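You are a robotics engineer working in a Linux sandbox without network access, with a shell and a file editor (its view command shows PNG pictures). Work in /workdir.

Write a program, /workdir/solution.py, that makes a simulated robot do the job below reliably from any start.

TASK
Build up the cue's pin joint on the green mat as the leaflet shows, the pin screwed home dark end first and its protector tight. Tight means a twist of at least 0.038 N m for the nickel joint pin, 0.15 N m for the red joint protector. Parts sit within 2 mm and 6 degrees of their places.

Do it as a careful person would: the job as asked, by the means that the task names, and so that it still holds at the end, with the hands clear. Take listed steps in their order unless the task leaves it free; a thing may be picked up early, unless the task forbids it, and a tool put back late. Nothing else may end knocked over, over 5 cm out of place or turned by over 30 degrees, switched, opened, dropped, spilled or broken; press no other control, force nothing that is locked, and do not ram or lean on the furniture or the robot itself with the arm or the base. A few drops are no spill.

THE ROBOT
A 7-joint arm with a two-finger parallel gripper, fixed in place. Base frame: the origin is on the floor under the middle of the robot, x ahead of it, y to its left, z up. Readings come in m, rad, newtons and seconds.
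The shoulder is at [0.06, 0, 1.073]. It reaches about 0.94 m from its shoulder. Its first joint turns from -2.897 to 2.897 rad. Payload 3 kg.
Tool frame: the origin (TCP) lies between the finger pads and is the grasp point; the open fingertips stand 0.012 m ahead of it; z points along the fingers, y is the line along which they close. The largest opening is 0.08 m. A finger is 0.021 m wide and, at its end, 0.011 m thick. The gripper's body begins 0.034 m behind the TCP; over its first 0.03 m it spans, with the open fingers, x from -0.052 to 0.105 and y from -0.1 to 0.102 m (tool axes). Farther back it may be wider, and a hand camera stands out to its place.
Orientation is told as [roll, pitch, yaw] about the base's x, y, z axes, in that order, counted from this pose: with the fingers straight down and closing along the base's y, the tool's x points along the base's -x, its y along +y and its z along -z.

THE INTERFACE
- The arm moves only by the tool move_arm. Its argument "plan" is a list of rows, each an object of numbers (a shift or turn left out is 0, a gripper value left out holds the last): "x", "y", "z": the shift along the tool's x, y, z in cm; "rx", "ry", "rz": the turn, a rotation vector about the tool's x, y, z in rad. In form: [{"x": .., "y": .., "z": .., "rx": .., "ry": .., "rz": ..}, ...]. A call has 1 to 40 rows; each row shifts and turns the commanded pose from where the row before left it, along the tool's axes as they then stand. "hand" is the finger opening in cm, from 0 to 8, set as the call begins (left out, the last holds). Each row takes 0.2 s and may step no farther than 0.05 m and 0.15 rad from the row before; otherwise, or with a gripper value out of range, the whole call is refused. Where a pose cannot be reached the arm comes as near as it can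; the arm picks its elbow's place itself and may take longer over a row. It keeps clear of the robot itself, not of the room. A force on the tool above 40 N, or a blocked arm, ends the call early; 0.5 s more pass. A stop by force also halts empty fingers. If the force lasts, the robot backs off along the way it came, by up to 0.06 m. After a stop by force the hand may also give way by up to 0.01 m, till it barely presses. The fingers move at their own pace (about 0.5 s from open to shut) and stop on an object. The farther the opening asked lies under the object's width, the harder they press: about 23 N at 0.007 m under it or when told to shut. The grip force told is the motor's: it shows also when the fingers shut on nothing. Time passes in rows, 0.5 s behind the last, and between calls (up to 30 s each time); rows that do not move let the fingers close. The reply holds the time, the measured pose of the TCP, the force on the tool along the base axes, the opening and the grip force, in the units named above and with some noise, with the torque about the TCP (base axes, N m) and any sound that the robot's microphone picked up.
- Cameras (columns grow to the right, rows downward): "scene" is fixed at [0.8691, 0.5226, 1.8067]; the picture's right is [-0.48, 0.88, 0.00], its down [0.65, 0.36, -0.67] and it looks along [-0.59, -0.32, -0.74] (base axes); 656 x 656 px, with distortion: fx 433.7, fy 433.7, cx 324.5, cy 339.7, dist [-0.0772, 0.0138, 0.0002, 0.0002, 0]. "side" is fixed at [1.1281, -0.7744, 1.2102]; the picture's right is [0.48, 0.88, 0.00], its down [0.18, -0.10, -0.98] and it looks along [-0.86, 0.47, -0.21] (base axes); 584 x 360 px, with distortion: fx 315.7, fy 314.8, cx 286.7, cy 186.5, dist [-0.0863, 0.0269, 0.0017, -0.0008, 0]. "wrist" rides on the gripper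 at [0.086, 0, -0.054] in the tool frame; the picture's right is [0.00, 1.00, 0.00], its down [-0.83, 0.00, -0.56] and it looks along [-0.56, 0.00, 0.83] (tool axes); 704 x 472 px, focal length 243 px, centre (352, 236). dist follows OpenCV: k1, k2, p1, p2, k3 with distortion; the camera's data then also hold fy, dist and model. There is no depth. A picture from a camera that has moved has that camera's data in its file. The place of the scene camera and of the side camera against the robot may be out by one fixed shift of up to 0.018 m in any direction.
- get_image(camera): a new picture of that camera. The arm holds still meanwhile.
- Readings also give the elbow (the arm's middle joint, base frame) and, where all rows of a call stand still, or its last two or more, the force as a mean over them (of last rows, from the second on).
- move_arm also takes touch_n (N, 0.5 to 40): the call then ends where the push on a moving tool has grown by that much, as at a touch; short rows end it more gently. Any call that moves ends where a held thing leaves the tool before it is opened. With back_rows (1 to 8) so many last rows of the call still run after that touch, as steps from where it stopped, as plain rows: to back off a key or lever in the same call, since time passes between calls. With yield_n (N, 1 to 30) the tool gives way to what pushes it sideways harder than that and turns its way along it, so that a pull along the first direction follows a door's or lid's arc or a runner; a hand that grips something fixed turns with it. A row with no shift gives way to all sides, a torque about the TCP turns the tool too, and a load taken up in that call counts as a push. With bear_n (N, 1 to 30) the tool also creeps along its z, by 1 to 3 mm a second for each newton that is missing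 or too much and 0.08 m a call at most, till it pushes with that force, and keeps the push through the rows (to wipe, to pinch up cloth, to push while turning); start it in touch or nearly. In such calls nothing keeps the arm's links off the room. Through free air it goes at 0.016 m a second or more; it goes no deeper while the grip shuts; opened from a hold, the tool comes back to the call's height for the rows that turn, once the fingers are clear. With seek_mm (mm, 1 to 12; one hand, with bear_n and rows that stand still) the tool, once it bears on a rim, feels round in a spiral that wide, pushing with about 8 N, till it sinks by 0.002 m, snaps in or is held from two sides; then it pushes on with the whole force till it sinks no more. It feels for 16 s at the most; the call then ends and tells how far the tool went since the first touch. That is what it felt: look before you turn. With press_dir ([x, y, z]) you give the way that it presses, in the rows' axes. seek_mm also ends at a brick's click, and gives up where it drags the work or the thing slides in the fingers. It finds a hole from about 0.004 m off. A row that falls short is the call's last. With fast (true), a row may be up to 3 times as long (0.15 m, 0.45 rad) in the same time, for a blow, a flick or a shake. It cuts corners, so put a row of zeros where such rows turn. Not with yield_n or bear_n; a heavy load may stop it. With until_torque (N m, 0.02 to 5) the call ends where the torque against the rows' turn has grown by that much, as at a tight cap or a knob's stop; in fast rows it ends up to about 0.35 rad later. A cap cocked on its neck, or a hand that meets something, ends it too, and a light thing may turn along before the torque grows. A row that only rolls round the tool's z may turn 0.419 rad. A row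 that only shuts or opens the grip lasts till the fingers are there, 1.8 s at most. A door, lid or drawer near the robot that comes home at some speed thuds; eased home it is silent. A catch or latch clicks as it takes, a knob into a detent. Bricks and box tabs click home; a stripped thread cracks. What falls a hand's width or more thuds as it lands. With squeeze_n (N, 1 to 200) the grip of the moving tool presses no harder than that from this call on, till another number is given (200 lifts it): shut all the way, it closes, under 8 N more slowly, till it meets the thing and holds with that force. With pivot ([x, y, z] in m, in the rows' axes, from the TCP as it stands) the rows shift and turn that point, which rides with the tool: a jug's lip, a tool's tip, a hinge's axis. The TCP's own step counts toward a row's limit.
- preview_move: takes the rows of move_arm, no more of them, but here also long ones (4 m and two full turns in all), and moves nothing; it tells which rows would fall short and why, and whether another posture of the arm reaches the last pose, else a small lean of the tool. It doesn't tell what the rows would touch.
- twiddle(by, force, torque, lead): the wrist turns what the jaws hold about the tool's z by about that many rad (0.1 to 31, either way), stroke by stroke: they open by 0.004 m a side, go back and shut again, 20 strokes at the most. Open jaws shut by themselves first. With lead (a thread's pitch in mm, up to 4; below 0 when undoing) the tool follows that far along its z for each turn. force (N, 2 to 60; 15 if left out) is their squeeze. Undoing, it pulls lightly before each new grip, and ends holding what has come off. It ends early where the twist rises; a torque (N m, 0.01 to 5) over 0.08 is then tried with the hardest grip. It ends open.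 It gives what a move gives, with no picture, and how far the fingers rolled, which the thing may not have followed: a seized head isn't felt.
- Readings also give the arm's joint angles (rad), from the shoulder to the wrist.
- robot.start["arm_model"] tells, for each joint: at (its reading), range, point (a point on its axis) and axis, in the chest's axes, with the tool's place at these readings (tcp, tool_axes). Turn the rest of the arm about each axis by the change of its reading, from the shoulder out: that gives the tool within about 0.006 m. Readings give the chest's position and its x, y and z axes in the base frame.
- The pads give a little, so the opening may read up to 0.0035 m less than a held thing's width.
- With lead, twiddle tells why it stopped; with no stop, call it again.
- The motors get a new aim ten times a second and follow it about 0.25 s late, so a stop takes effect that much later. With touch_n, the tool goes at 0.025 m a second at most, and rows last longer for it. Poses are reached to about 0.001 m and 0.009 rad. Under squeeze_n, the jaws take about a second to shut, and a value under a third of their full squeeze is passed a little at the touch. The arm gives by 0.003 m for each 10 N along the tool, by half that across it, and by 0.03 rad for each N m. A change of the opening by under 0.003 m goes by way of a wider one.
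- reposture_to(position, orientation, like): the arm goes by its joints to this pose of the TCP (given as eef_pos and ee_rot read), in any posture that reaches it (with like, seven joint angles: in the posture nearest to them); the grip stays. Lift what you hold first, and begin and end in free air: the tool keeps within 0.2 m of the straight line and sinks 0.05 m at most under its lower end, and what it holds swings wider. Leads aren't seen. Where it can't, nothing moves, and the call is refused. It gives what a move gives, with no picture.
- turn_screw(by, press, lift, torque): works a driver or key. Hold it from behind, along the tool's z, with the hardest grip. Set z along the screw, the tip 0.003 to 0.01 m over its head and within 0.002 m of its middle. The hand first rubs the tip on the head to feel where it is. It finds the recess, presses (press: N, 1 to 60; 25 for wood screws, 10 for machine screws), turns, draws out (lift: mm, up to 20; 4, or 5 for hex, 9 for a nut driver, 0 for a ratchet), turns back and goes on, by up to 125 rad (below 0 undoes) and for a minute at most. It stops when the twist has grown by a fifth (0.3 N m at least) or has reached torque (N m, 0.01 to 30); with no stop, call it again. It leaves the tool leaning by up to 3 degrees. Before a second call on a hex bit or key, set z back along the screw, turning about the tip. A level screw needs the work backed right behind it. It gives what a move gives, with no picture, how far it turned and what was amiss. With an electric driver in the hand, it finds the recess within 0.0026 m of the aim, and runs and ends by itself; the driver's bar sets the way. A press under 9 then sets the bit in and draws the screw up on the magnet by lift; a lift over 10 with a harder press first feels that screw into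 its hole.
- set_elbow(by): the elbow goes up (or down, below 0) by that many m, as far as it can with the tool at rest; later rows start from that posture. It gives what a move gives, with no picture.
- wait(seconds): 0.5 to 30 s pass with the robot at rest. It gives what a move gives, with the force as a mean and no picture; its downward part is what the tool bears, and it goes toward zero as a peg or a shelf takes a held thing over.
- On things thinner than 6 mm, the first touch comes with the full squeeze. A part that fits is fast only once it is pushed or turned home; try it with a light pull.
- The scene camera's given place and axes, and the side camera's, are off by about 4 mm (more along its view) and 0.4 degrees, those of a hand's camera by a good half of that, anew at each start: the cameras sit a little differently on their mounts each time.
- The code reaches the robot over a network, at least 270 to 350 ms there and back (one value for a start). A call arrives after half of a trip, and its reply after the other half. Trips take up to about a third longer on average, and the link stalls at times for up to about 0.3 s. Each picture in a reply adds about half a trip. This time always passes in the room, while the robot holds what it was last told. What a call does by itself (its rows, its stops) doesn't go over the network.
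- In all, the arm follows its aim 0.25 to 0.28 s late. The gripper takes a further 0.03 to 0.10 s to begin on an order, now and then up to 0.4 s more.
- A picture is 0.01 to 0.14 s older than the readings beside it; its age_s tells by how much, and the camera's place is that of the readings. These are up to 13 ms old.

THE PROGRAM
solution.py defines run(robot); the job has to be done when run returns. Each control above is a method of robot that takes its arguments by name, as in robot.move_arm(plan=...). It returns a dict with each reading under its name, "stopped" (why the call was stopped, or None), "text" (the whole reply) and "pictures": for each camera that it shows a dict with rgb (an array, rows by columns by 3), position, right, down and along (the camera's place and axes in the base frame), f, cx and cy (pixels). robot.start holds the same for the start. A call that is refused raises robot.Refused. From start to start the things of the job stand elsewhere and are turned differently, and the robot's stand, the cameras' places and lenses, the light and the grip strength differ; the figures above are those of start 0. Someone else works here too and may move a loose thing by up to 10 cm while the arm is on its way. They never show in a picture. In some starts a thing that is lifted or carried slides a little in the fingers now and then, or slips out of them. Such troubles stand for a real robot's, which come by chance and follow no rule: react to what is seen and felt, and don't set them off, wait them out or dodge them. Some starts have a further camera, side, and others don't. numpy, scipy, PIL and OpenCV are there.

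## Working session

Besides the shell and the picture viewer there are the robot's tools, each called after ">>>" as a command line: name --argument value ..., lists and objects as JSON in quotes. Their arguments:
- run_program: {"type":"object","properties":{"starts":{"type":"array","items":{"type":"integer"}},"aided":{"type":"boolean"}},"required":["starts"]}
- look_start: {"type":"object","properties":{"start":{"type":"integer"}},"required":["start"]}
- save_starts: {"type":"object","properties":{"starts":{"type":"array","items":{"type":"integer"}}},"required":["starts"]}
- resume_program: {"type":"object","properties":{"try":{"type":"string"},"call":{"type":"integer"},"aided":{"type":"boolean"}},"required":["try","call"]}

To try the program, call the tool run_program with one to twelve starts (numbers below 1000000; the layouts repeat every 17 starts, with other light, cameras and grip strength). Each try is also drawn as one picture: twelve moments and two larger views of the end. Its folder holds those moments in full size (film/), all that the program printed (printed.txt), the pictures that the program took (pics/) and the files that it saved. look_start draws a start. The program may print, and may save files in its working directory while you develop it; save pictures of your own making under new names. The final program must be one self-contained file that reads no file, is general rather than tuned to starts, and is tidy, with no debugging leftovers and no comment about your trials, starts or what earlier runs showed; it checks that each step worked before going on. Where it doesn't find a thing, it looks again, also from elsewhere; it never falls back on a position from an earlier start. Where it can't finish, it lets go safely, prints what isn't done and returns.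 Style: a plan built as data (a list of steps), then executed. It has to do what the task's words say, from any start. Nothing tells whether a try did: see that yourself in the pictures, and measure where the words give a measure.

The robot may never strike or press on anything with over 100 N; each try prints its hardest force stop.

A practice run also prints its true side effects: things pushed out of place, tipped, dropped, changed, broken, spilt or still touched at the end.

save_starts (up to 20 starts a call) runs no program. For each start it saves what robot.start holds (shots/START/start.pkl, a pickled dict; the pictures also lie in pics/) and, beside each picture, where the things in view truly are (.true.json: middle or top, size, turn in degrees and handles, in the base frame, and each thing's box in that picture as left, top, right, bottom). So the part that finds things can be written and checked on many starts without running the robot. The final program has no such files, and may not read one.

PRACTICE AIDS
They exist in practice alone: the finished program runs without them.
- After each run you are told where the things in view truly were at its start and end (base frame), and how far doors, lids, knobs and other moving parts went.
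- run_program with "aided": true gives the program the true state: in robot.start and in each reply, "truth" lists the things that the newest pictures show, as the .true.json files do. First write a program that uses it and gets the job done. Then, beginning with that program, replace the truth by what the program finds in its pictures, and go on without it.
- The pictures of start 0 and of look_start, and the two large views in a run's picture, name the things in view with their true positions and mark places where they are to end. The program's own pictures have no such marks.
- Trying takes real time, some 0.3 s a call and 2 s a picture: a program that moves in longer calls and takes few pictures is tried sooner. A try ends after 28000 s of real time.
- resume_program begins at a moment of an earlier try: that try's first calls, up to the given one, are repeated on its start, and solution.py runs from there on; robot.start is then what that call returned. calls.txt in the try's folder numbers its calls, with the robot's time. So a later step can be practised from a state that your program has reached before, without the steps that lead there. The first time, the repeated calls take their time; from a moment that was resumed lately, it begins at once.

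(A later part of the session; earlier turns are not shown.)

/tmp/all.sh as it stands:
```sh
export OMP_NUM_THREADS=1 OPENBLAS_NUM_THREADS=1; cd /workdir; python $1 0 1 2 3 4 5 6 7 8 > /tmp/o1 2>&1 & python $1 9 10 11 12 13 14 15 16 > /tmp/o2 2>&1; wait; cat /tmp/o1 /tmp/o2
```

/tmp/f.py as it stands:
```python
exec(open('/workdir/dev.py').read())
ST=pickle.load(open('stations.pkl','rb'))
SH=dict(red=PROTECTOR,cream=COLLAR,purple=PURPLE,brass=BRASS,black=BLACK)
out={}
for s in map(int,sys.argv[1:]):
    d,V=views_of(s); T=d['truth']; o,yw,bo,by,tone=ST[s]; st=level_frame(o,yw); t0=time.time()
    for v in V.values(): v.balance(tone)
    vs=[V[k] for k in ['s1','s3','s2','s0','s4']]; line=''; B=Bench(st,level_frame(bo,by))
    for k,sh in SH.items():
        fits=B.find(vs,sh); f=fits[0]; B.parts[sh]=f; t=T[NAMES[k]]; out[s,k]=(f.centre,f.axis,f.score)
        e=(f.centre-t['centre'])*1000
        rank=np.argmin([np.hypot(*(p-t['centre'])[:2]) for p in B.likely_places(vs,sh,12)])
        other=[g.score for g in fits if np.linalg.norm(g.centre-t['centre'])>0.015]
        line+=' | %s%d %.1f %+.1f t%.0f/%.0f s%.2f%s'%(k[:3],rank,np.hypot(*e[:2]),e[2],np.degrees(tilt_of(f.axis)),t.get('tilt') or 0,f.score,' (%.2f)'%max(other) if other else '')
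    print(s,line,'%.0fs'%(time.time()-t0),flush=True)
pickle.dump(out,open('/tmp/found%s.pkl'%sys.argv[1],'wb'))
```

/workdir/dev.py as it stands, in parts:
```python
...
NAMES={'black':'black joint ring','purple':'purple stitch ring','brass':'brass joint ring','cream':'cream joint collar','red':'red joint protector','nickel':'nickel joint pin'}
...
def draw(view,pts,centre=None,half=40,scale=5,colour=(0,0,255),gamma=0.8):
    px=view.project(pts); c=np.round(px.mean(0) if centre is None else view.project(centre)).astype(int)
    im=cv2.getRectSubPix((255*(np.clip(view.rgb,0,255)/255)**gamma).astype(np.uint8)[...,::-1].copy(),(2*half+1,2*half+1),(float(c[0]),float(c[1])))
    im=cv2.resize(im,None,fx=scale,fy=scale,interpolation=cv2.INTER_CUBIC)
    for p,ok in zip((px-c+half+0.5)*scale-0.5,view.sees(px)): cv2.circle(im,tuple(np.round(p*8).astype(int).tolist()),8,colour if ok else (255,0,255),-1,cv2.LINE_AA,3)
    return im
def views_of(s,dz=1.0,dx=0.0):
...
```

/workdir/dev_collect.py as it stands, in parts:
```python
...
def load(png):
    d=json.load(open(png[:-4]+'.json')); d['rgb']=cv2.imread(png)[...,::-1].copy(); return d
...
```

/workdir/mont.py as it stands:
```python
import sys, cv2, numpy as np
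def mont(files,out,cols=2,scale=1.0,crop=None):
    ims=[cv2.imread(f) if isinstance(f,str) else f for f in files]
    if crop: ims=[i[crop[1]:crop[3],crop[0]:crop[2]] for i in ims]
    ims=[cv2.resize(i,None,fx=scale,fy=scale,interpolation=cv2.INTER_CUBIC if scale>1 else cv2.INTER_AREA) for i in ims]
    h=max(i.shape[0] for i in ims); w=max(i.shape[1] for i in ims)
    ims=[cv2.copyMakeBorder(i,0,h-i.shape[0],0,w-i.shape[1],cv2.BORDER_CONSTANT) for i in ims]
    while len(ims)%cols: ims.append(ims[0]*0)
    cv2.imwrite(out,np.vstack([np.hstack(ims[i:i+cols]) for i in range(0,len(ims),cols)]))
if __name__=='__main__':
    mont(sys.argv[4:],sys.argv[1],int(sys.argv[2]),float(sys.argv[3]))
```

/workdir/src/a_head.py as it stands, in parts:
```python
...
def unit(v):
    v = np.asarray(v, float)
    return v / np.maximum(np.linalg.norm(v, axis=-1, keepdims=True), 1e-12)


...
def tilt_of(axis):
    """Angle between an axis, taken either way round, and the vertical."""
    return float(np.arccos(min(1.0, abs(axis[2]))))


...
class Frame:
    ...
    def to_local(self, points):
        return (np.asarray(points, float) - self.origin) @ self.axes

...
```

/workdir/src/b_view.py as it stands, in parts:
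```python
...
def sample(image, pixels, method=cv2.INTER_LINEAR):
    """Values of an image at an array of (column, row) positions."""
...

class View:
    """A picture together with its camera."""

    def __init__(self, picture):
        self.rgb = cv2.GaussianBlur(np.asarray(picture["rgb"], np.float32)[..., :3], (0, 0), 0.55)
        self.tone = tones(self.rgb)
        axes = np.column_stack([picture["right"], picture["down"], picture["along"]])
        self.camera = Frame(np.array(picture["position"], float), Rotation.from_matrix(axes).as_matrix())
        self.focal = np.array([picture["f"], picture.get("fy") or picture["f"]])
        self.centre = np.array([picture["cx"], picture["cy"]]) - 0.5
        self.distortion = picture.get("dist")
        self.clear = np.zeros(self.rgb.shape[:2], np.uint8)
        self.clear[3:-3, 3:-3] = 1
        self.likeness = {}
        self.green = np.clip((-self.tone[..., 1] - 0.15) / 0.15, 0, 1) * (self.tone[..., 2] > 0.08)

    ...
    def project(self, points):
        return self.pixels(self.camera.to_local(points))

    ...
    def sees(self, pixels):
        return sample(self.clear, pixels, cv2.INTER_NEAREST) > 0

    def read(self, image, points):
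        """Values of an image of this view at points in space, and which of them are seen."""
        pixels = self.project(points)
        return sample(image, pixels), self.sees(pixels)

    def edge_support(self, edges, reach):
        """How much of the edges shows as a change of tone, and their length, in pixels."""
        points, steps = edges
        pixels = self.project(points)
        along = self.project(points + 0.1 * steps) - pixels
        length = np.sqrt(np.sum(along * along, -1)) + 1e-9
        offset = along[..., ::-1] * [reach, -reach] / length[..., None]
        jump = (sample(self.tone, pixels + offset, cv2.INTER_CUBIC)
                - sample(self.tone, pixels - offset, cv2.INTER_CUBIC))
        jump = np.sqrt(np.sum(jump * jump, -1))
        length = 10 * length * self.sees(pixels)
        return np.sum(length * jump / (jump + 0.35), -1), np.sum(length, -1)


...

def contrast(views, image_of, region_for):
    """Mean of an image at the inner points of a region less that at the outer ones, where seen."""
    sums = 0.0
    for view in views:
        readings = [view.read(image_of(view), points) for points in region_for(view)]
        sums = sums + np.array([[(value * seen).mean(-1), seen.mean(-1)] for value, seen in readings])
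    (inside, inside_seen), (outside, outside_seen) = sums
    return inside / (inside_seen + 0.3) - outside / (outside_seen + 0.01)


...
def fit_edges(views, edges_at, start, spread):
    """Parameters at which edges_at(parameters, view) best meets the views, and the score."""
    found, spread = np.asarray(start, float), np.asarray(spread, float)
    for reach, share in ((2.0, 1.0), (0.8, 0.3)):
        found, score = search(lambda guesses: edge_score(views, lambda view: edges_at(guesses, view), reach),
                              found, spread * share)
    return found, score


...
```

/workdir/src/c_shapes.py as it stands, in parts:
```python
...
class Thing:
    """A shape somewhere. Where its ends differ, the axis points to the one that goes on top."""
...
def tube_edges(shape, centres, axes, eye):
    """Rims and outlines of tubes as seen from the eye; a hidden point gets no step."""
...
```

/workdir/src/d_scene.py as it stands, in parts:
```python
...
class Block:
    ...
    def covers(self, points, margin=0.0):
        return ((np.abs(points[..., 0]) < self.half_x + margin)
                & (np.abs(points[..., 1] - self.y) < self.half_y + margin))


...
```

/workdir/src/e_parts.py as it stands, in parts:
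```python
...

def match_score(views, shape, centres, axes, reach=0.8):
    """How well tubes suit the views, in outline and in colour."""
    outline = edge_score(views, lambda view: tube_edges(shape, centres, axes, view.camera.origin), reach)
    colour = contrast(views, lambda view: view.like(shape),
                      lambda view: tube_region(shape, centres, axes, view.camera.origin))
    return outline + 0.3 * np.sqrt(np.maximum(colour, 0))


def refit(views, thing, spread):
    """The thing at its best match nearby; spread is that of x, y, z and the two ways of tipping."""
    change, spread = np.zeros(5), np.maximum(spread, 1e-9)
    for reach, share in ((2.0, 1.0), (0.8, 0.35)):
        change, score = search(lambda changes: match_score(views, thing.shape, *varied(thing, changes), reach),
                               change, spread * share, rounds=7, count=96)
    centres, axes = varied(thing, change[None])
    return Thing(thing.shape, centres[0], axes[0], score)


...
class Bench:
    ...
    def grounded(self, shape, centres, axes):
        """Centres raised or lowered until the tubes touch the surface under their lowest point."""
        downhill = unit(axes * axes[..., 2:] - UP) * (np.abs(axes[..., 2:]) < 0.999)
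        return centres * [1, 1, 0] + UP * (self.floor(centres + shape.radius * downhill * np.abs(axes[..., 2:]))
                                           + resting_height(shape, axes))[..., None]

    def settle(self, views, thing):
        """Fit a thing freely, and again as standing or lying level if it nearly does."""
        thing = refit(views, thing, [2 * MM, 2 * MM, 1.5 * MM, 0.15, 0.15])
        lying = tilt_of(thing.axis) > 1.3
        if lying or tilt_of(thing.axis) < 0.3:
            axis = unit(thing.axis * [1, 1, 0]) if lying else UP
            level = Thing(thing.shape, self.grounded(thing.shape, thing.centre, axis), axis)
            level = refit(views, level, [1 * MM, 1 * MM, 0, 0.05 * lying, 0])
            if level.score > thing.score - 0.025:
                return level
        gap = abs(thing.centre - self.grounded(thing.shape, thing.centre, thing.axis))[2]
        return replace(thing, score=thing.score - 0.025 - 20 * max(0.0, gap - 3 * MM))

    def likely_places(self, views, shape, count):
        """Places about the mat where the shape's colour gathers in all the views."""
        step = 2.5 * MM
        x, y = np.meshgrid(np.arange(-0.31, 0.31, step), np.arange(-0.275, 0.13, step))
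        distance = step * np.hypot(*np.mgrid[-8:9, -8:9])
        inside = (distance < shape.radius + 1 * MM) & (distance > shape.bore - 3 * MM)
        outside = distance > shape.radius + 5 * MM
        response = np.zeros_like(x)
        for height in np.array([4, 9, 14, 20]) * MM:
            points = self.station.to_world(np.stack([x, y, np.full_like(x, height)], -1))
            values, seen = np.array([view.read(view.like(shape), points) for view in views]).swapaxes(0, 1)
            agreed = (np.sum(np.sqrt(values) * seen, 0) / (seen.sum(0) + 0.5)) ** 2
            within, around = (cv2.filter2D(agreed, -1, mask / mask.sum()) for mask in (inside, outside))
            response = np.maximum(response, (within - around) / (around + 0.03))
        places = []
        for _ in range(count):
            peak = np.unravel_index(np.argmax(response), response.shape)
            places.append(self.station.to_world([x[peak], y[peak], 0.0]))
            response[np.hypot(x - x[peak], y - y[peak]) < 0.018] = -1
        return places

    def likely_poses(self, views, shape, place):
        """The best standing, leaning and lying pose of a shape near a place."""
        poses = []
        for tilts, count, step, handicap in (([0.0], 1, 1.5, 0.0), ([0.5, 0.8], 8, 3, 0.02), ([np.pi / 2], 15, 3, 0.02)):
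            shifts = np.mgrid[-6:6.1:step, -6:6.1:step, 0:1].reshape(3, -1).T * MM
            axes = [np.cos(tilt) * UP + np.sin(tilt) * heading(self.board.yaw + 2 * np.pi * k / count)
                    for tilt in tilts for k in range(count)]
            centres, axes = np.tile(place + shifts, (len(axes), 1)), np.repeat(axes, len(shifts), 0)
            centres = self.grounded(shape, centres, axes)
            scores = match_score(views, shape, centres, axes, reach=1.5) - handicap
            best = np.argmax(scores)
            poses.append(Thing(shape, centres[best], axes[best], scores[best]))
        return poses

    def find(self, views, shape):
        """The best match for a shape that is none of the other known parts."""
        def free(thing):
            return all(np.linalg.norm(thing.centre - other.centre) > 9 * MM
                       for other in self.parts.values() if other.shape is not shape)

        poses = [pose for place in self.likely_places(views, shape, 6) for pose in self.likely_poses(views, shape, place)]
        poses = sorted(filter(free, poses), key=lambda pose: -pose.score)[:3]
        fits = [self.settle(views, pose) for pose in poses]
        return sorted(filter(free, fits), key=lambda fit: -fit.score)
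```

View /workdir/v/m.png

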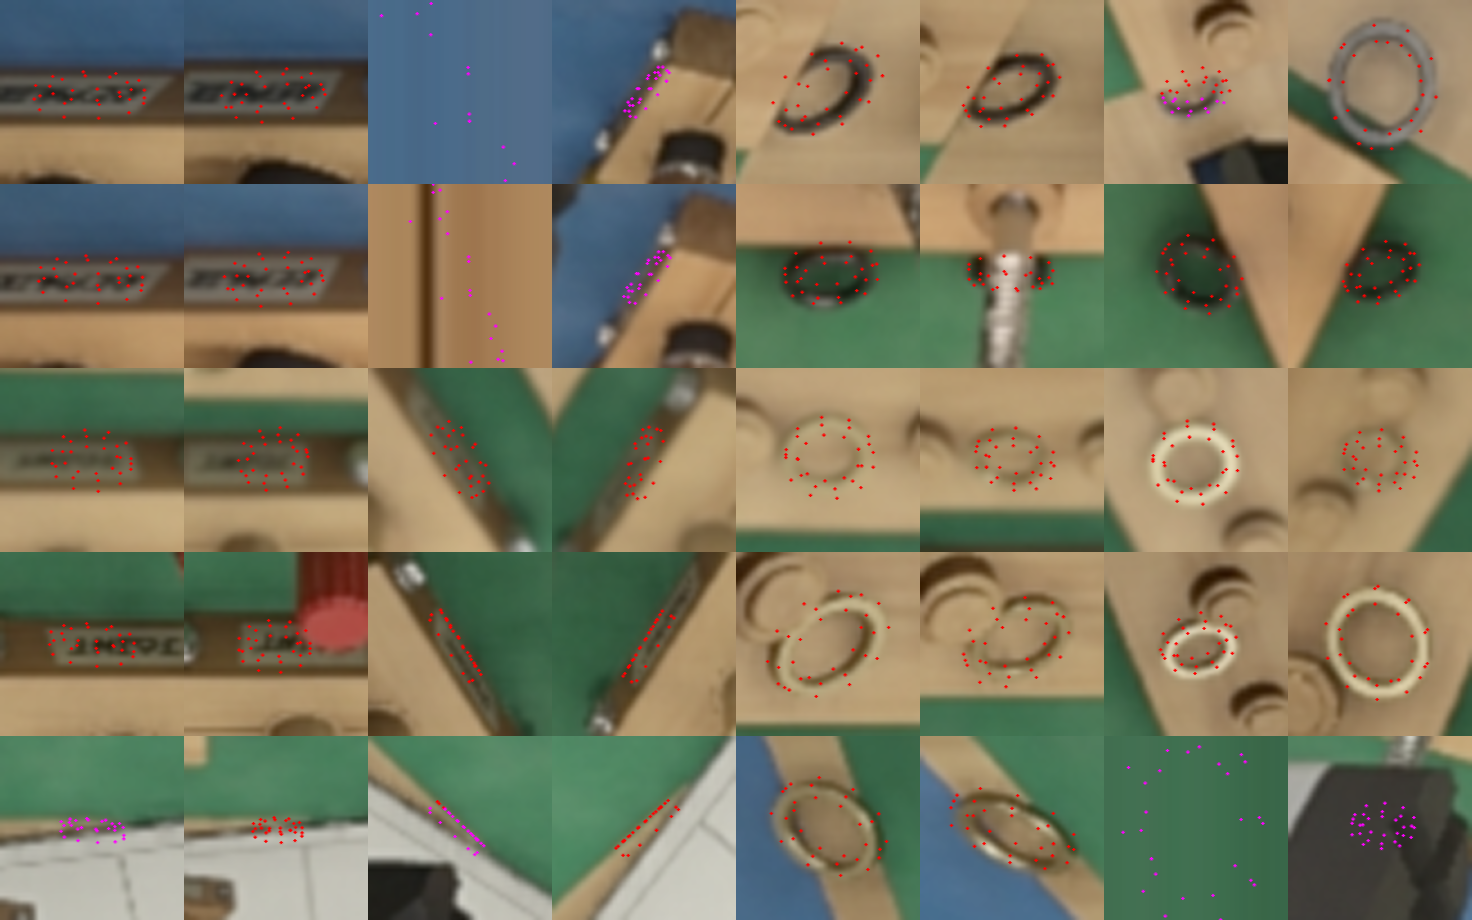

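```bash
cd /workdir; cp -r src /tmp/src_old; python - <<'EOF'
p='/workdir/src/b_view.py'; t=open(p).read()
a=t.index('    def edge_support'); b=t.index('def contrast')
t=t[:a]+'''    def edge_support(self, edges, blur):
        """How much of the edges shows in the picture, running the same way, and their length, in pixels."""
        if blur not in self.grain:
            self.grain[blur] = cv2.GaussianBlur(self.grain[0], (0, 0), 2 * blur)
        points, steps = edges
        pixels = self.project(points)
        dx, dy = np.moveaxis(10 * (self.project(points + 0.1 * steps) - pixels), -1, 0)
        length, seen = np.hypot(dx, dy) + 1e-9, self.sees(pixels)
        cos, sin = np.moveaxis(sample(self.grain[blur], 2 * pixels + 0.5), -1, 0)
        return np.sum(seen * (cos * (dy * dy - dx * dx) - 2 * sin * dx * dy) / length, -1), np.sum(seen * length, -1)


def edge_score(views, edges_for, blur):
    """Share, up to 1, of a shape's edges that the views bear out."""
    shown, length = np.sum([view.edge_support(edges_for(view), blur) for view in views], 0)
    return shown / (length + 5.0)


'''+t[b:]
t=t.replace('''class View:''','''def grain(tone):
    """Strength and direction of a picture's edges, as cosine and sine of twice their angle, at double size."""
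    fine = cv2.resize(tone, None, fx=2, fy=2, interpolation=cv2.INTER_CUBIC)
    dx, dy = (cv2.Scharr(fine, -1, *order, scale=0.1) for order in ((1, 0), (0, 1)))
    xx, yy, xy = (np.einsum("ijk,ijk->ij", *pair) for pair in ((dx, dx), (dy, dy), (dx, dy)))
    size = np.sqrt(xx + yy) + 1e-6
    return np.stack([xx - yy, 2 * xy], -1) / (size * (size + SAT))[..., None]


SAT = 0.2
class View:''').replace("        self.likeness = {}\n        self.green","        self.grain = {0: grain(self.tone)}\n        self.likeness = {}\n        self.green")
t=t.replace("for reach, share in ((2.0, 1.0), (0.8, 0.3)):","for blur, share in ((1.2, 1.0), (0, 0.3)):").replace("edges_at(guesses, view), reach)","edges_at(guesses, view), blur)")
open(p,'w').write(t)
p='/workdir/src/e_parts.py'; t=open(p).read()
t=t.replace("reach=0.8","blur=0").replace("for reach, share in ((2.0, 1.0), (0.8, 0.35))","for blur, share in ((1.0, 1.0), (0, 0.35))").replace("reach=1.5","blur=0.6").replace(", reach)",", blur)")
t=t.replace("0.3 * np.sqrt(np.maximum(colour, 0))","0.2 * np.sqrt(np.maximum(colour, 0))")
open(p,'w').write(t)
EOF
bash /tmp/all.sh /tmp/f.py
```

```text
0  | red0 1.6 -0.5 t90/90 s0.74 | cre0 1.1 -1.0 t29/31 s0.75 | pur0 0.9 -0.4 t0/0 s0.60 (0.52) | bra0 0.8 -0.4 t0/0 s0.81 (0.51) | bla0 0.5 -0.4 t0/0 s0.81 (0.55) 8s
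1  | red0 1.5 -1.5 t0/0 s0.72 | cre0 0.1 -0.5 t0/0 s0.69 (0.49) | pur0 0.3 +1.6 t5/0 s0.59 (0.52) | bra1 1.0 +2.6 t27/28 s0.60 (0.05) | bla3 162.7 +10.6 t54/0 s0.56 (0.56) 8s
2  | red0 0.3 -1.5 t0/0 s0.80 (0.28) | cre0 0.7 -0.5 t0/0 s0.84 (0.54) | pur0 0.5 +0.3 t5/0 s0.59 (0.55) | bra0 0.5 -0.5 t0/0 s0.82 | bla0 0.2 -0.5 t0/0 s0.69 (0.56) 8s
3  | red0 2.7 -1.3 t0/0 s0.65 | cre0 1.1 +0.1 t11/11 s0.68 (0.48) | pur0 1.7 -0.0 t6/0 s0.53 (0.39) | bra0 0.6 +1.7 t4/0 s0.74 (0.49) | bla0 0.3 -1.4 t28/27 s0.63 (0.55) 8s
4  | red0 0.7 -1.5 t0/0 s0.76 (0.45) | cre0 0.6 -0.1 t90/90 s0.61 | pur0 422.4 +3.7 t56/40 s0.51 (0.51) | bra1 101.3 -3.4 t54/0 s0.41 (0.41) | bla0 0.3 -0.5 t0/0 s0.70 (0.52) 7s
5  | red0 0.8 -1.4 t0/0 s0.76 | cre0 0.5 -0.4 t0/0 s0.76 | pur0 0.4 +1.2 t3/0 s0.56 (0.53) | bra0 0.3 -0.4 t0/0 s0.82 | bla4 505.6 +8.4 t54/0 s0.59 (0.59) 9s
6  | red0 1.5 +1.5 t4/0 s0.78 (0.36) | cre0 0.3 -0.3 t0/0 s0.79 | pur0 0.4 -0.3 t0/0 s0.64 (0.42) | bra9 394.7 +4.6 t33/0 s0.52 (0.52) | bla2 0.4 -0.3 t0/0 s0.68 (0.58) 8s
7  | red0 0.7 +0.4 t3/0 s0.78 | cre0 0.3 +0.0 t0/0 s0.82 (0.52) | pur0 0.4 +0.8 t5/0 s0.57 (0.53) | bra0 0.8 +0.0 t0/0 s0.75 | bla2 262.6 +5.7 t52/28 s0.58 (0.58) 8s
8  | red0 1.5 -1.6 t0/0 s0.84 | cre0 0.5 -0.6 t0/0 s0.84 (0.54) | pur0 0.5 -0.6 t0/0 s0.68 (0.55) | bra0 0.4 -0.6 t0/0 s0.74 | bla1 0.8 -0.6 t0/0 s0.71 (0.58) 8s
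9  | red0 1.4 -0.6 t0/0 s0.67 (0.22) | cre0 2.2 +2.0 t1/0 s0.79 | pur0 0.5 +2.3 t4/0 s0.61 (0.52) | bra0 0.1 +2.8 t4/0 s0.83 | bla3 500.3 +12.1 t62/0 s0.57 (0.57) 9s
10  | red0 0.4 -1.6 t0/0 s0.73 (0.24) | cre0 0.2 -0.6 t0/0 s0.76 | pur0 0.8 +0.1 t8/0 s0.65 (0.52) | bra0 0.7 -0.6 t0/0 s0.74 | bla2 0.3 -0.6 t0/0 s0.66 (0.54) 9s
11  | red0 0.9 +0.7 t3/0 s0.82 | cre0 1.1 +0.0 t0/0 s0.79 | pur0 0.6 +1.0 t6/0 s0.60 (0.44) | bra0 0.7 +0.0 t0/0 s0.87 (-0.06) | bla0 0.5 +0.0 t0/0 s0.74 (0.56) 8s
12  | red0 0.8 -1.5 t0/0 s0.80 (0.38) | cre0 0.4 -0.5 t0/0 s0.71 | pur0 1.2 -0.1 t2/0 s0.58 (0.41) | bra0 0.3 -0.5 t0/0 s0.82 | bla0 0.9 -0.5 t0/0 s0.76 (0.58) 9s
13  | red0 1.5 -0.9 t0/0 s0.80 (0.31) | cre0 1.2 +0.1 t0/0 s0.78 (0.53) | pur0 1.2 +0.1 t0/0 s0.58 (0.51) | bra3 1.1 +1.4 t6/0 s0.55 (0.44) | bla0 1.1 +0.1 t0/0 s0.77 (0.58) 8s
14  | red0 0.8 -1.2 t0/0 s0.80 | cre0 1.3 -0.2 t0/0 s0.72 (0.57) | pur0 0.5 +0.4 t4/0 s0.61 (0.55) | bra4 0.4 +0.9 t46/45 s0.62 (0.55) | bla0 1.0 -0.2 t0/0 s0.79 (0.61) 8s
15  | red0 0.9 -1.0 t0/0 s0.85 | cre0 0.3 +1.1 t28/31 s0.74 | pur0 221.4 +3.2 t67/32 s0.53 (0.53) | bra3 0.2 -0.0 t0/0 s0.60 (0.48) | bla0 0.5 -0.0 t0/0 s0.79 (0.58) 8s
16  | red0 1.1 -1.3 t0/0 s0.83 | cre0 0.4 -0.3 t0/0 s0.78 (0.57) | pur0 0.7 -0.3 t0/0 s0.58 (0.40) | bra0 0.6 -0.3 t0/0 s0.82 (0.37) | bla3 0.4 -0.3 t0/0 s0.69 (0.55) 8s
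```

```bash
cd /workdir; python - <<'EOF'
p='/workdir/src/b_view.py'; t=open(p).read()
t=t.replace('''    """Strength and direction of a picture's edges, as cosine and sine of twice their angle, at double size."""''','''    """Products (xx, yy, xy) of the tone's gradient, evened out in strength, at twice the picture's size."""''')
t=t.replace("return np.stack([xx - yy, 2 * xy], -1) /","return np.stack([xx, yy, xy], -1) /")
t=t.replace('''        cos, sin = np.moveaxis(sample(self.grain[blur], 2 * pixels + 0.5), -1, 0)
        return np.sum(seen * (cos * (dy * dy - dx * dx) - 2 * sin * dx * dy) / length, -1), np.sum(seen * length, -1)
''','''        xx, yy, xy = np.moveaxis(sample(self.grain[blur], 2 * pixels + 0.5), -1, 0)
        shown = (xx * dy * dy + yy * dx * dx - 2 * xy * dx * dy) / length
        return np.sum(seen * shown, -1), np.sum(seen * length, -1)
''').replace("SAT = 0.2","import os; SAT = float(os.environ.get('SAT',0.25))")
open(p,'w').write(t)
p='/workdir/src/e_parts.py'; t=open(p).read()
a=t.index('    def settle'); b=t.index('    def likely_places')
t=t[:a]+'''    def oddity(self, thing):
        """What to take off a thing's score for a pose in which it would hardly rest."""
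        tilt = tilt_of(thing.axis)
        gap = abs(thing.centre - self.grounded(thing.shape, thing.centre, thing.axis))[2]
        propped = BOARD.covers(self.board.to_local(thing.centre), 15 * MM) or any(
            np.linalg.norm(thing.centre - other.centre) < 26 * MM for other in self.others(thing.shape))
        if tilt > 1.0:
            odd = 0.2 if thing.shape.length < thing.shape.radius else 0.0
        else:
            odd = 0.0 if tilt < 0.01 else 0.03 if propped else 0.2
        return odd + 20 * max(0.0, gap - 3 * MM)

    def others(self, shape):
        return [thing for thing in self.parts.values() if thing.shape is not shape]

    def settle(self, views, thing):
        """Fit a thing freely, and again as standing or lying level if it nearly does."""
        thing = refit(views, thing, [2 * MM, 2 * MM, 1.5 * MM, 0.15, 0.15])
        fits = [thing]
        lying = tilt_of(thing.axis) > 1.3
        if lying or tilt_of(thing.axis) < 0.3:
            axis = unit(thing.axis * [1, 1, 0]) if lying else UP
            level = Thing(thing.shape, self.grounded(thing.shape, thing.centre, axis), axis)
            fits = [replace(thing, score=thing.score - 0.03 * lying), refit(views, level, [1 * MM, 1 * MM, 0, 0.05 * lying, 0])]
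        return max((replace(fit, score=fit.score - self.oddity(fit)) for fit in fits), key=lambda fit: fit.score)

'''+t[b:]
t=t.replace("for tilts, count, step, handicap in (([0.0], 1, 1.5, 0.0), ([0.5, 0.8], 8, 3, 0.02), ([np.pi / 2], 15, 3, 0.02)):","for tilts, count, step in (([0.0], 1, 1.5), ([0.5, 0.8], 8, 3), ([np.pi / 2], 15, 3)):").replace(" - handicap","")
t=t.replace("key=lambda pose: -pose.score)[:3]","key=lambda pose: self.oddity(pose) - pose.score)[:3]").replace("self.likely_places(views, shape, 6)","self.likely_places(views, shape, 10)").replace('''9 * MM
                       for other in self.parts.values() if other.shape is not shape)''','''9 * MM for other in self.others(shape))''')
t=t.replace("np.arange(-0.31, 0.31, step), np.arange(-0.275, 0.13, step)","np.arange(-0.30, 0.30, step), np.arange(-0.27, 0.12, step)")
open(p,'w').write(t)
EOF
bash /tmp/all.sh /tmp/f.py | sed 's/ t0\/0//g'
```

```text
0  | red0 1.6 -0.5 t90/90 s0.76 (0.46) | cre0 0.9 -1.1 t30/31 s0.74 | pur0 0.9 -0.4 s0.73 (0.22) | bra0 0.8 -0.4 s0.81 | bla0 0.5 -0.4 s0.79 (0.25) 10s
1  | red0 1.6 -1.5 s0.73 (0.45) | cre0 0.0 -0.5 s0.67 (0.44) | pur0 1.0 -0.5 s0.67 (0.15) | bra1 0.8 +2.2 t27/28 s0.64 (0.06) | bla3 1.5 -0.5 s0.59 (0.37) 9s
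2  | red0 0.4 -1.5 s0.80 (0.40) | cre0 0.7 -0.5 s0.82 (0.25) | pur0 0.2 -0.5 s0.69 (0.20) | bra0 0.5 -0.5 s0.81 | bla0 0.2 -0.5 s0.68 (0.21) 10s
3  | red0 2.7 -1.3 s0.68 (0.42) | cre0 1.1 +0.2 t11/11 s0.68 | pur0 1.4 -0.3 s0.63 (0.35) | bra0 0.6 -0.3 s0.73 (0.45) | bla0 0.2 -1.1 t27/27 s0.63 11s
4  | red0 0.8 -1.5 s0.75 (0.52) | cre0 0.7 -0.1 t90/90 s0.65 | pur0 1.6 +2.9 t44/40 s0.51 (0.18) | bra1 101.2 -2.9 t54/0 s0.45 (0.45) | bla0 0.3 -0.5 s0.67 11s
5  | red0 0.7 -1.4 s0.78 | cre0 0.5 -0.4 s0.75 (0.21) | pur0 0.5 -0.4 s0.68 | bra0 0.2 -0.4 s0.81 (0.28) | bla4 0.9 -0.4 s0.56 (0.21) 11s
6  | red0 0.8 -1.3 s0.79 (0.58) | cre0 0.4 +0.4 s0.78 (0.47) | pur0 0.3 -0.3 s0.74 | bra6 0.8 -0.3 s0.57 (0.32) | bla1 0.2 +0.6 s0.68 (0.32) 11s
7  | red0 0.5 -1.0 s0.77 (0.50) | cre0 0.3 +0.7 s0.81 | pur0 0.4 +0.0 s0.66 (0.19) | bra0 0.8 +0.0 s0.74 (0.26) | bla3 0.3 +1.1 t31/28 s0.53 (0.20) 10s
8  | red0 1.6 -1.6 s0.85 (0.48) | cre0 0.5 -0.6 s0.83 (0.22) | pur0 0.5 -0.6 s0.77 (0.19) | bra0 0.4 -0.6 s0.74 (-0.04) | bla0 0.8 -0.6 s0.72 (0.22) 10s
9  | red0 1.5 -0.6 s0.70 (0.44) | cre0 1.8 +0.4 s0.77 (0.29) | pur0 1.4 +0.4 s0.68 (0.21) | bra0 1.0 +0.4 s0.77 | bla11 503.0 +7.3 t55/0 s0.37 (0.37) 11s
10  | red0 0.3 -1.6 s0.73 (0.39) | cre0 0.2 -0.6 s0.74 (0.45) | pur0 0.9 -0.6 s0.72 (0.22) | bra0 0.7 -0.6 s0.73 | bla1 0.3 -0.6 s0.63 (0.39) 10s
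11  | red0 1.4 -1.0 s0.81 (0.46) | cre0 1.1 +0.0 s0.77 (0.47) | pur0 0.9 +0.0 s0.70 (0.18) | bra0 0.7 +0.0 s0.84 (0.24) | bla0 0.5 +0.0 s0.72 (0.20) 10s
12  | red0 1.2 -2.2 s0.84 (0.50) | cre0 0.4 -0.5 s0.72 | pur0 1.2 -0.5 s0.69 (0.19) | bra0 0.3 -0.5 s0.83 (0.13) | bla0 0.9 -0.5 s0.76 (0.38) 11s
13  | red0 1.5 -0.9 s0.81 (0.41) | cre0 1.0 -0.4 s0.77 (0.43) | pur0 1.2 +0.1 s0.69 (0.22) | bra3 1.2 +0.1 s0.57 (0.07) | bla0 1.1 +0.1 s0.75 (0.37) 12s
14  | red0 0.9 -1.2 s0.82 (0.49) | cre0 1.5 -1.0 s0.72 (0.42) | pur0 0.4 -0.2 s0.72 (0.24) | bra2 0.5 +0.8 t45/45 s0.66 (0.35) | bla0 0.9 -0.2 s0.79 (0.28) 11s
15  | red0 0.9 -1.0 s0.84 (0.48) | cre0 0.3 +1.2 t27/31 s0.72 | pur0 0.2 +1.2 t32/32 s0.60 (0.19) | bra3 0.1 -0.0 s0.62 | bla0 0.5 -0.0 s0.77 (0.21) 10s
16  | red0 1.1 -1.3 s0.83 | cre0 0.4 -0.3 s0.77 (0.25) | pur0 0.7 -0.3 s0.70 (0.19) | bra0 0.6 -0.3 s0.81 (0.09) | bla3 0.3 -0.3 s0.70 (0.21) 10s
```

```bash
cd /workdir; cat > /tmp/h.py <<'EOF'
exec(open('/workdir/dev.py').read())
F={**pickle.load(open('/tmp/found0.pkl','rb')),**pickle.load(open('/tmp/found9.pkl','rb'))}
ims=[]
d,V=views_of(0); c,a,_=F[0,'red']; print(d['stub'].to_local(c),a)
for k in ['s0','s1','s2','s3','s4','red0','red1']:
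    v=V[k]; p,st_=tube_edges(PROTECTOR,c[None],a[None],v.camera.origin); ims.append(draw(v,p[0][np.abs(st_[0]).sum(-1)>0][::2],half=45,scale=3))
c=np.array(d['truth'][NAMES['nickel']]['centre']); a=UP
for k in ['s0','s1','s2','nickel0','nickel1']:
    v=V[k]; p,st_=tube_edges(PIN,c[None],a[None],v.camera.origin); ims.append(draw(v,p[0][np.abs(st_[0]).sum(-1)>0][::3],half=45,scale=3))
mont(ims,'/workdir/v/m.png',6,1)
EOF
python /tmp/h.py
```

```text
[ 0.1  -0.21  0.01] [ 0.01 -1.    0.  ]
```

View /workdir/v/m.png

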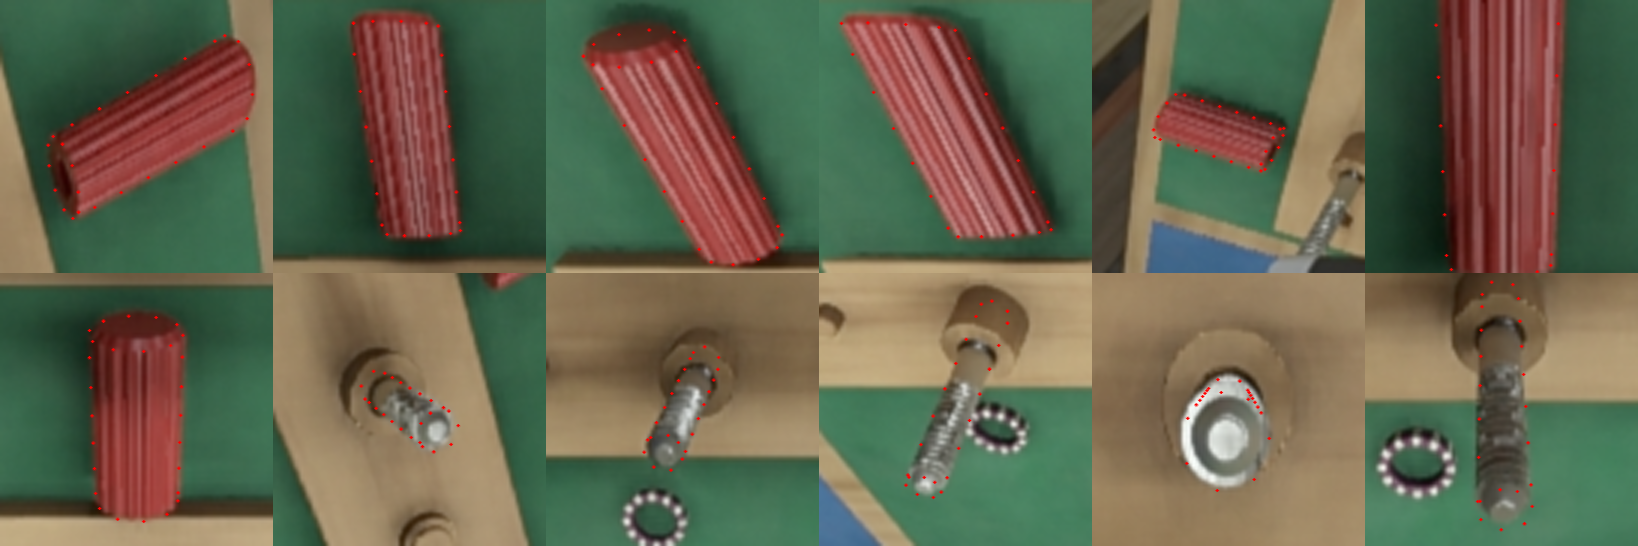

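```bash
cd /workdir; ls runs runs/019*; for r in 019; do cat runs/${r}*/log.txt | cut -c1-230 | sed -n '14,34p'; done; echo; grep -h twiddle runs/01[2-7]*/log.txt | cut -c1-420 | head -14; echo; grep -h seek runs/01[2-7]*/log.txt | cut -c1-420 | head -5; grep -h until runs/01[2-7]*/log.txt | cut -c1-300 | head -4
```

```text
runs:
002_start0
003_start0
004_start0
005_start0
006_start0
007_start0
008_start10
009_start0
009_start1
009_start2
009_start3
009_start4
009_start5
009_start6
009_start7
009_start8
010_start10
010_start11
010_start12
010_start13
010_start14
010_start15
010_start16
010_start9
011_start0
012_start10
013_start10
014_start10
015_start10
016_start10
017_start0
018_start0
019_start0
020_start0

runs/019_start0:
calls.txt
film
film.png
log.txt
pics
printed.txt
solution.py
OFF [ 0.00104961 -0.00041349  0.        ]
go [290.5 603.6 840. ]  -> t26 p 291.1 604.5 840.2 r 0.001 0.005 1.568 F 0.8 0.0 -0.1 M 0.00 -0.03 -0.01 w 21.2 g 24 
go [290.5 603.6 831. ]  touch_n=1.5 -> t28 p 289.4 605.6 832.2 r 0.001 0.005 1.568 F 0.0 -0.4 0.0 M 0.00 0.01 0.00 w 21.2 g 23 stopped in row 5: TOUCH
 bear_n=2 yield_n=1 -> t32 p 290.3 603.3 829.0 r 0.001 0.005 1.568 F 0.3 -0.5 0.9 M -0.03 0.04 0.01 w 21.2 g 23 
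RES yield 1.2 [0. 0. 1.] 1 -> [ 0.  0. -3.] 1 0 r 0.001 0.005 1.568 F 0.3 -0.5 0.9 M -0.03 0.04 0.01 w 21.2 g 23 
go [290.3 603.3 843. ]  -> t34 p 289.6 604.3 843.2 r 0.001 0.005 1.568 F -0.4 0.5 0.3 M -0.01 0.01 0.00 w 21.2 g 23 
go [291.3 601.4 840. ]  -> t35 p 290.4 601.2 840.5 r -0.004 -0.007 1.577 F 0.2 -0.5 1.5 M -0.02 -0.02 0.01 w 21.2 g 23 
go [291.3 601.4 831. ]  touch_n=1.5 -> t37 p 292.1 603.3 833.8 r -0.004 -0.007 1.577 F -0.7 0.4 -0.2 M 0.03 0.01 0.02 w 21.2 g 23 stopped in row 5: TOUCH
 bear_n=2 yield_n=1 -> t40 p 292.0 603.7 833.3 r -0.004 -0.008 1.577 F -0.5 1.3 1.9 M 0.03 0.02 0.03 w 21.2 g 23 
RES yield 1.2 [ 1. -1.  2.] 1 -> [0. 0. 1.] 1 3 r -0.004 -0.008 1.577 F -0.5 1.3 1.9 M 0.03 0.02 0.03 w 21.2 g 23 
go [292.  603.7 843. ]  -> t42 p 289.6 602.1 842.1 r -0.004 -0.007 1.577 F 0.2 -0.7 -0.3 M -0.03 0.00 0.03 w 21.2 g 23 
go [290.7 603.7 840. ]  -> t44 p 288.9 602.1 839.1 r 0.000 0.006 1.569 F -0.1 -0.6 0.6 M 0.05 0.01 0.03 w 21.2 g 23 
go [290.7 603.7 831. ]  touch_n=1.5 -> t45 p 288.2 601.4 834.2 r 0.000 0.006 1.569 F -0.3 0.0 0.5 M -0.02 0.02 0.00 w 21.2 g 22 stopped in row 4: TOUCH
 bear_n=2 yield_n=1 -> t49 p 288.3 601.6 834.2 r -0.002 0.004 1.569 F -0.2 -0.2 2.0 M 0.03 -0.04 0.00 w 21.2 g 23 
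RES yield 1.2 [-2. -1.  2.] 1 -> [-2. -1.  2.] 1 2 r -0.002 0.004 1.569 F -0.2 -0.2 2.0 M 0.03 -0.04 0.00 w 21.2 g 23 
go [288.3 601.6 843. ]  -> t51 p 287.7 602.7 840.7 r 0.000 0.006 1.569 F -0.5 0.6 -0.9 M 0.00 0.00 -0.01 w 21.2 g 23 
go [289.1 603.2 840. ]  -> t52 p 288.1 604.8 837.8 r 0.000 0.006 1.569 F 0.0 0.1 -0.4 M -0.03 0.01 0.03 w 21.2 g 23 
go [289.1 603.2 831. ]  touch_n=1.5 -> t54 p 289.1 604.7 832.9 r 0.000 0.006 1.569 F 1.0 0.1 0.0 M 0.00 -0.01 0.00 w 21.2 g 23 stopped in row 5: TOUCH
 bear_n=2 yield_n=1 -> t57 p 288.9 604.6 833.0 r 0.000 0.006 1.569 F 0.9 -0.6 2.0 M 0.02 -0.02 0.02 w 21.2 g 23 
RES yield 2.0 [-1.  1.  2.] 1 -> [-1.  1.  2.] 1 0 r 0.000 0.006 1.569 F 0.9 -0.6 2.0 M 0.02 -0.02 0.02 w 21.2 g 23 
go [288.9 604.6 843. ]  -> t59 p 289.2 604.6 843.1 r 0.000 0.006 1.569 F 0.0 -0.3 -0.1 M -0.03 0.03 0.01 w 21.2 g 22 

twiddle by=6.3 force=15 torque=0.05 lead=1.5 -> t196 p 390.9 603.2 855.5 r -0.002 0.006 1.541 F 0.0 0.0 -0.1 M 0.01 -0.01 -0.03 w 15.6 g 0 fingers rolled: 6.301 | strokes: 4
twiddle by=6.3 force=15 torque=0.05 lead=1.5 -> t232 p 390.3 602.6 853.6 r -0.005 0.012 1.533 F 0.3 -0.1 0.1 M -0.01 0.00 0.02 w 15.3 g 0 fingers rolled: 6.301 | strokes: 6
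twiddle by=6.3 force=15 torque=0.05 lead=1.5 -> t268 p 390.2 604.0 851.1 r -0.010 0.010 1.520 F 0.3 -0.1 -0.1 M 0.01 0.00 0.00 w 15.4 g 0 fingers rolled: 6.301 | strokes: 6
twiddle by=6.3 force=15 torque=0.05 lead=1.5 -> t310 p 389.0 603.3 850.3 r 0.000 0.014 1.686 F 0.0 0.1 -0.1 M 0.02 0.00 -0.03 w 15.4 g 0 fingers rolled: 5.812 | strokes: 7 | stopped: the twist at the wrist rose to the torque asked for
twiddle by=3 force=15 torque=0.05 lead=2.54 -> t316 p 389.9 601.9 849.1 r -0.001 0.008 1.378 F -0.1 0.0 0.1 M -0.01 0.00 0.00 w 15.5 g 0 fingers rolled: 0.035 | strokes: 2 | stopped: the twist at the wrist rose to the torque asked for
twiddle by=3 force=15 torque=0.07 lead=2.54 -> t328 p 390.0 601.8 849.0 r 0.001 0.007 1.238 F -0.0 -0.0 0.1 M 0.01 0.00 0.01 w 15.3 g 0 fingers rolled: 0.017 | strokes: 2 | stopped: the twist at the wrist rose to the torque asked for
twiddle by=3 force=15 torque=0.1 lead=2.54 -> t341 p 390.2 602.1 849.2 r -0.001 0.005 0.862 F 0.2 0.3 -0.0 M 0.01 0.03 0.00 w 15.3 g 0 fingers rolled: 0.297 | strokes: 2 | stopped: the twist at the wrist rose to the torque asked for
twiddle by=3 force=15 torque=0.15 lead=2.54 -> t360 p 390.0 601.7 849.3 r -0.002 0.010 -0.046 F 0.0 0.1 -0.0 M -0.03 0.00 0.02 w 15.3 g 0 fingers rolled: 3.002 | strokes: 3
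twiddle by=15 force=15 torque=0.2 lead=2.54 -> t436 p 389.6 603.2 864.3 r -0.004 -0.008 -0.863 F 0.1 0.0 -0.2 M -0.02 0.00 -0.04 w 33.1 g 0 fingers rolled: 14.992 | strokes: 6
twiddle by=15 force=15 torque=0.2 lead=2.54 -> t492 p 390.7 602.5 861.1 r -0.014 0.002 1.116 F 0.1 0.1 -0.1 M 0.00 -0.01 0.00 w 33.9 g 0 fingers rolled: 10.542 | strokes: 6 | stopped: the twist at the wrist rose to the torque asked for
twiddle by=3 force=15 torque=0.2 lead=2.54 -> t512 p 386.0 606.3 859.8 r 0.004 -0.015 -0.883 F 0.3 0.3 0.2 M 0.01 -0.03 -0.03 w 33.2 g 0 fingers rolled: 3.002 | strokes: 3
twiddle by=3 force=15 torque=0.3 lead=2.54 -> t537 p 388.4 604.0 860.8 r 0.001 -0.017 -0.744 F 0.2 -0.1 -0.0 M 0.00 0.02 0.00 w 33.2 g 0 fingers rolled: 3.002 | strokes: 3
twiddle by=3 force=15 torque=0.45 lead=2.54 -> t562 p 388.5 605.2 861.0 r -0.001 -0.013 -0.606 F 0.0 0.0 -0.0 M -0.02 -0.02 0.02 w 34.5 g 0 fingers rolled: 3.002 | strokes: 3
twiddle by=3 force=15 torque=0.7 lead=2.54 -> t584 p 390.0 603.3 861.0 r -0.005 -0.013 -0.474 F 0.1 0.2 0.0 M -0.01 0.03 -0.01 w 34.2 g 0 fingers rolled: 3.002 | strokes: 3

 bear_n=6 seek_mm=4 -> t168 p 390.0 601.6 857.6 r -0.003 0.004 1.568 F -0.5 -1.1 2.5 M -0.03 0.02 0.04 w 8.1 g 40 the tool went since the first touch: [-0.0011, -0.0018, -0.0276] | stopped in row 5: it sank and bears again, or is held from two sides; the commanded pose is now the measured one
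 bear_n=6 seek_mm=4 -> t385 p 389.9 604.4 870.9 r -0.004 0.001 1.569 F -0.7 -0.9 5.8 M 0.00 -0.04 0.01 w 20.9 g 39 the tool went since the first touch: [0.0, 0.0, 0.0] | stopped in row 5: it sank and bears again, or is held from two sides; the commanded pose is now the measured one
 until_torque=0.12 -> t521 p 389.8 604.7 859.9 r -0.001 0.006 1.555 F 0.3 0.3 -1.3 M 0.05 0.01 0.03 w 20.7 g 39 stopped in row 2: the torque grew by the amount asked; the commanded pose is now the measured one
 until_torque=0.16 -> t528 p 390.5 602.6 862.3 r 0.002 0.006 1.531 F -0.4 -1.0 0.2 M 0.00 0.02 0.00 w 20.7 g 39 stopped in row 3: the torque grew by the amount asked; the commanded pose is now the measured one
 until_torque=0.2 -> t534 p 390.8 601.6 861.0 r 0.000 -0.002 1.553 F 0.6 -0.6 0.5 M -0.01 0.01 -0.01 w 20.9 g 39 stopped in row 2: the torque grew by the amount asked; the commanded pose is now the measured one
 until_torque=0.3 -> t541 p 390.3 603.6 860.5 r -0.002 0.000 1.545 F 1.3 0.1 0.1 M 0.04 -0.02 0.03 w 21.2 g 39 stopped in row 3: the torque grew by the amount asked; the commanded pose is now the measured one
```

```bash
cd /workdir; python - <<'EOF'
import pickle
s=pickle.load(open('shots/0/start.pkl','rb'))
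print(s.keys()); print({k:(v if k!='rgb' else v.shape) for k,v in s['pictures']['wrist'].items()})
EOF
cat runs/019*/solution.py 2>/dev/null | tail -32; cat runs/019*/calls.txt | sed -n '16,22p' | cut -c1-200
```

```text
dict_keys(['stopped', 'text', 'time_s', 'eef_pos', 'ee_rot', 'ft_force', 'torque', 'grip_width', 'grasp_force', 'joint angles', 'elbow', 'chest position', 'chest axes', 'pictures'])
{'position': array([0.3324, 0.1913, 1.1509]), 'right': array([1.3e-03, 1.0e+00, 1.0e-04]), 'down': array([ 0.8266, -0.0011,  0.5628]), 'along': array([ 5.628e-01, -6.000e-04, -8.266e-01]), 'f': 242.9, 'cx': 352.0, 'cy': 236.0, 'age_s': 0.068, 'rgb': (472, 704, 3)}
    a.go(np.array(c)-R@CAM,R,still=2); return a.pic()
def spiral(r0,r1,pitch,step):
    pts=[np.zeros(2)]; th=0; r=r0
    while r<r1:
        pts.append(r*np.array([np.cos(th),np.sin(th)])); d=step/max(r,step); th+=d; r+=pitch*d/(2*np.pi)
    return [dict(x=float(d[0])/10,y=float(d[1])/10) for d in np.diff(pts,axis=0)][:40]
def run(robot):
    a=Arm(robot); R=down(np.pi/2); S=np.array([0.29,0.603,0.822]); Z=np.array([0,0,1.]); rng=np.random.default_rng(1)
    a.go([a.p[0],a.p[1],1.05]); a.go([0.29,0.5,1.0],R); a.pic(); T=dict(a.truth)
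    nm='brass joint ring'; zt=0.835
    def pick(P):
        a.go([P[0],P[1],0.90],R,hand=3.6); a.go([P[0],P[1],0.765],still=1)
        a.go([P[0],P[1],0.745],step=0.002,touch_n=2); a.go(a.p+Z*0.0005)
        a.hand(0,3); a.go([P[0],P[1],0.90]); 
        a.go([S[0],S[1],0.90]); offs=[]
        for k in range(4):
            a.go(S+[0,0,0.03]+rng.normal(size=3)*0.004,still=1); a.pic(); offs.append(a.p-np.array(a.truth[nm]['centre']))
        off=np.mean(offs,0); off[2]=0; log('OFF',off); return off
    off=pick(np.array(T[nm]['centre']))
    strat={'yield':dict(plan=[{}]*10,bear_n=2,yield_n=1),
           'wiggle':dict(plan=spiral(0.5,2.2,0.8,0.6),bear_n=1.5),
           'wigyield':dict(plan=spiral(0.5,2.2,0.8,0.6),bear_n=2,yield_n=2),
           'desc':dict(plan=[dict(z=0.1)]*6,touch_n=3,yield_n=1)}
    for name,kw in strat.items():
      for rad in (1.2,1.2,1.2,2.0,2.0,2.0):
        th=rng.uniform(0,6.28); Q=S+off+np.array([np.cos(th),np.sin(th),0])*rad*0.001
        a.go([Q[0],Q[1],zt+0.005],R); r=a.go([Q[0],Q[1],zt-0.004],step=0.002,touch_n=1.5); a.pic(); t0=a.truth[nm]
        if r['stopped']: r=a.call('move_arm',**kw); a.sync()
        a.pic(); t=a.truth[nm]; log('RES',name,rad,np.round((np.array(t0['centre'])-S)*1000),t0['tilt'],'->',np.round((np.array(t['centre'])-S)*1000),t['tilt'],short(r)[22:])
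        a.go([a.p[0],a.p[1],zt+0.008],step=0.004)
        if t['tilt']>4:
            P=np.array([0.16,0.55]); a.go([*P,0.86],R); a.go([*P,0.757]); a.hand(3.6,2); a.go([*P,0.8]); a.pic(); off=pick(np.array(a.truth[nm]['centre']))
16 23.1 s get_image
17 24.6 s move_arm
18 24.9 s get_image
19 26.2 s move_arm
20 28.3 s move_arm
21 28.6 s get_image
22 31.6 s move_arm
```

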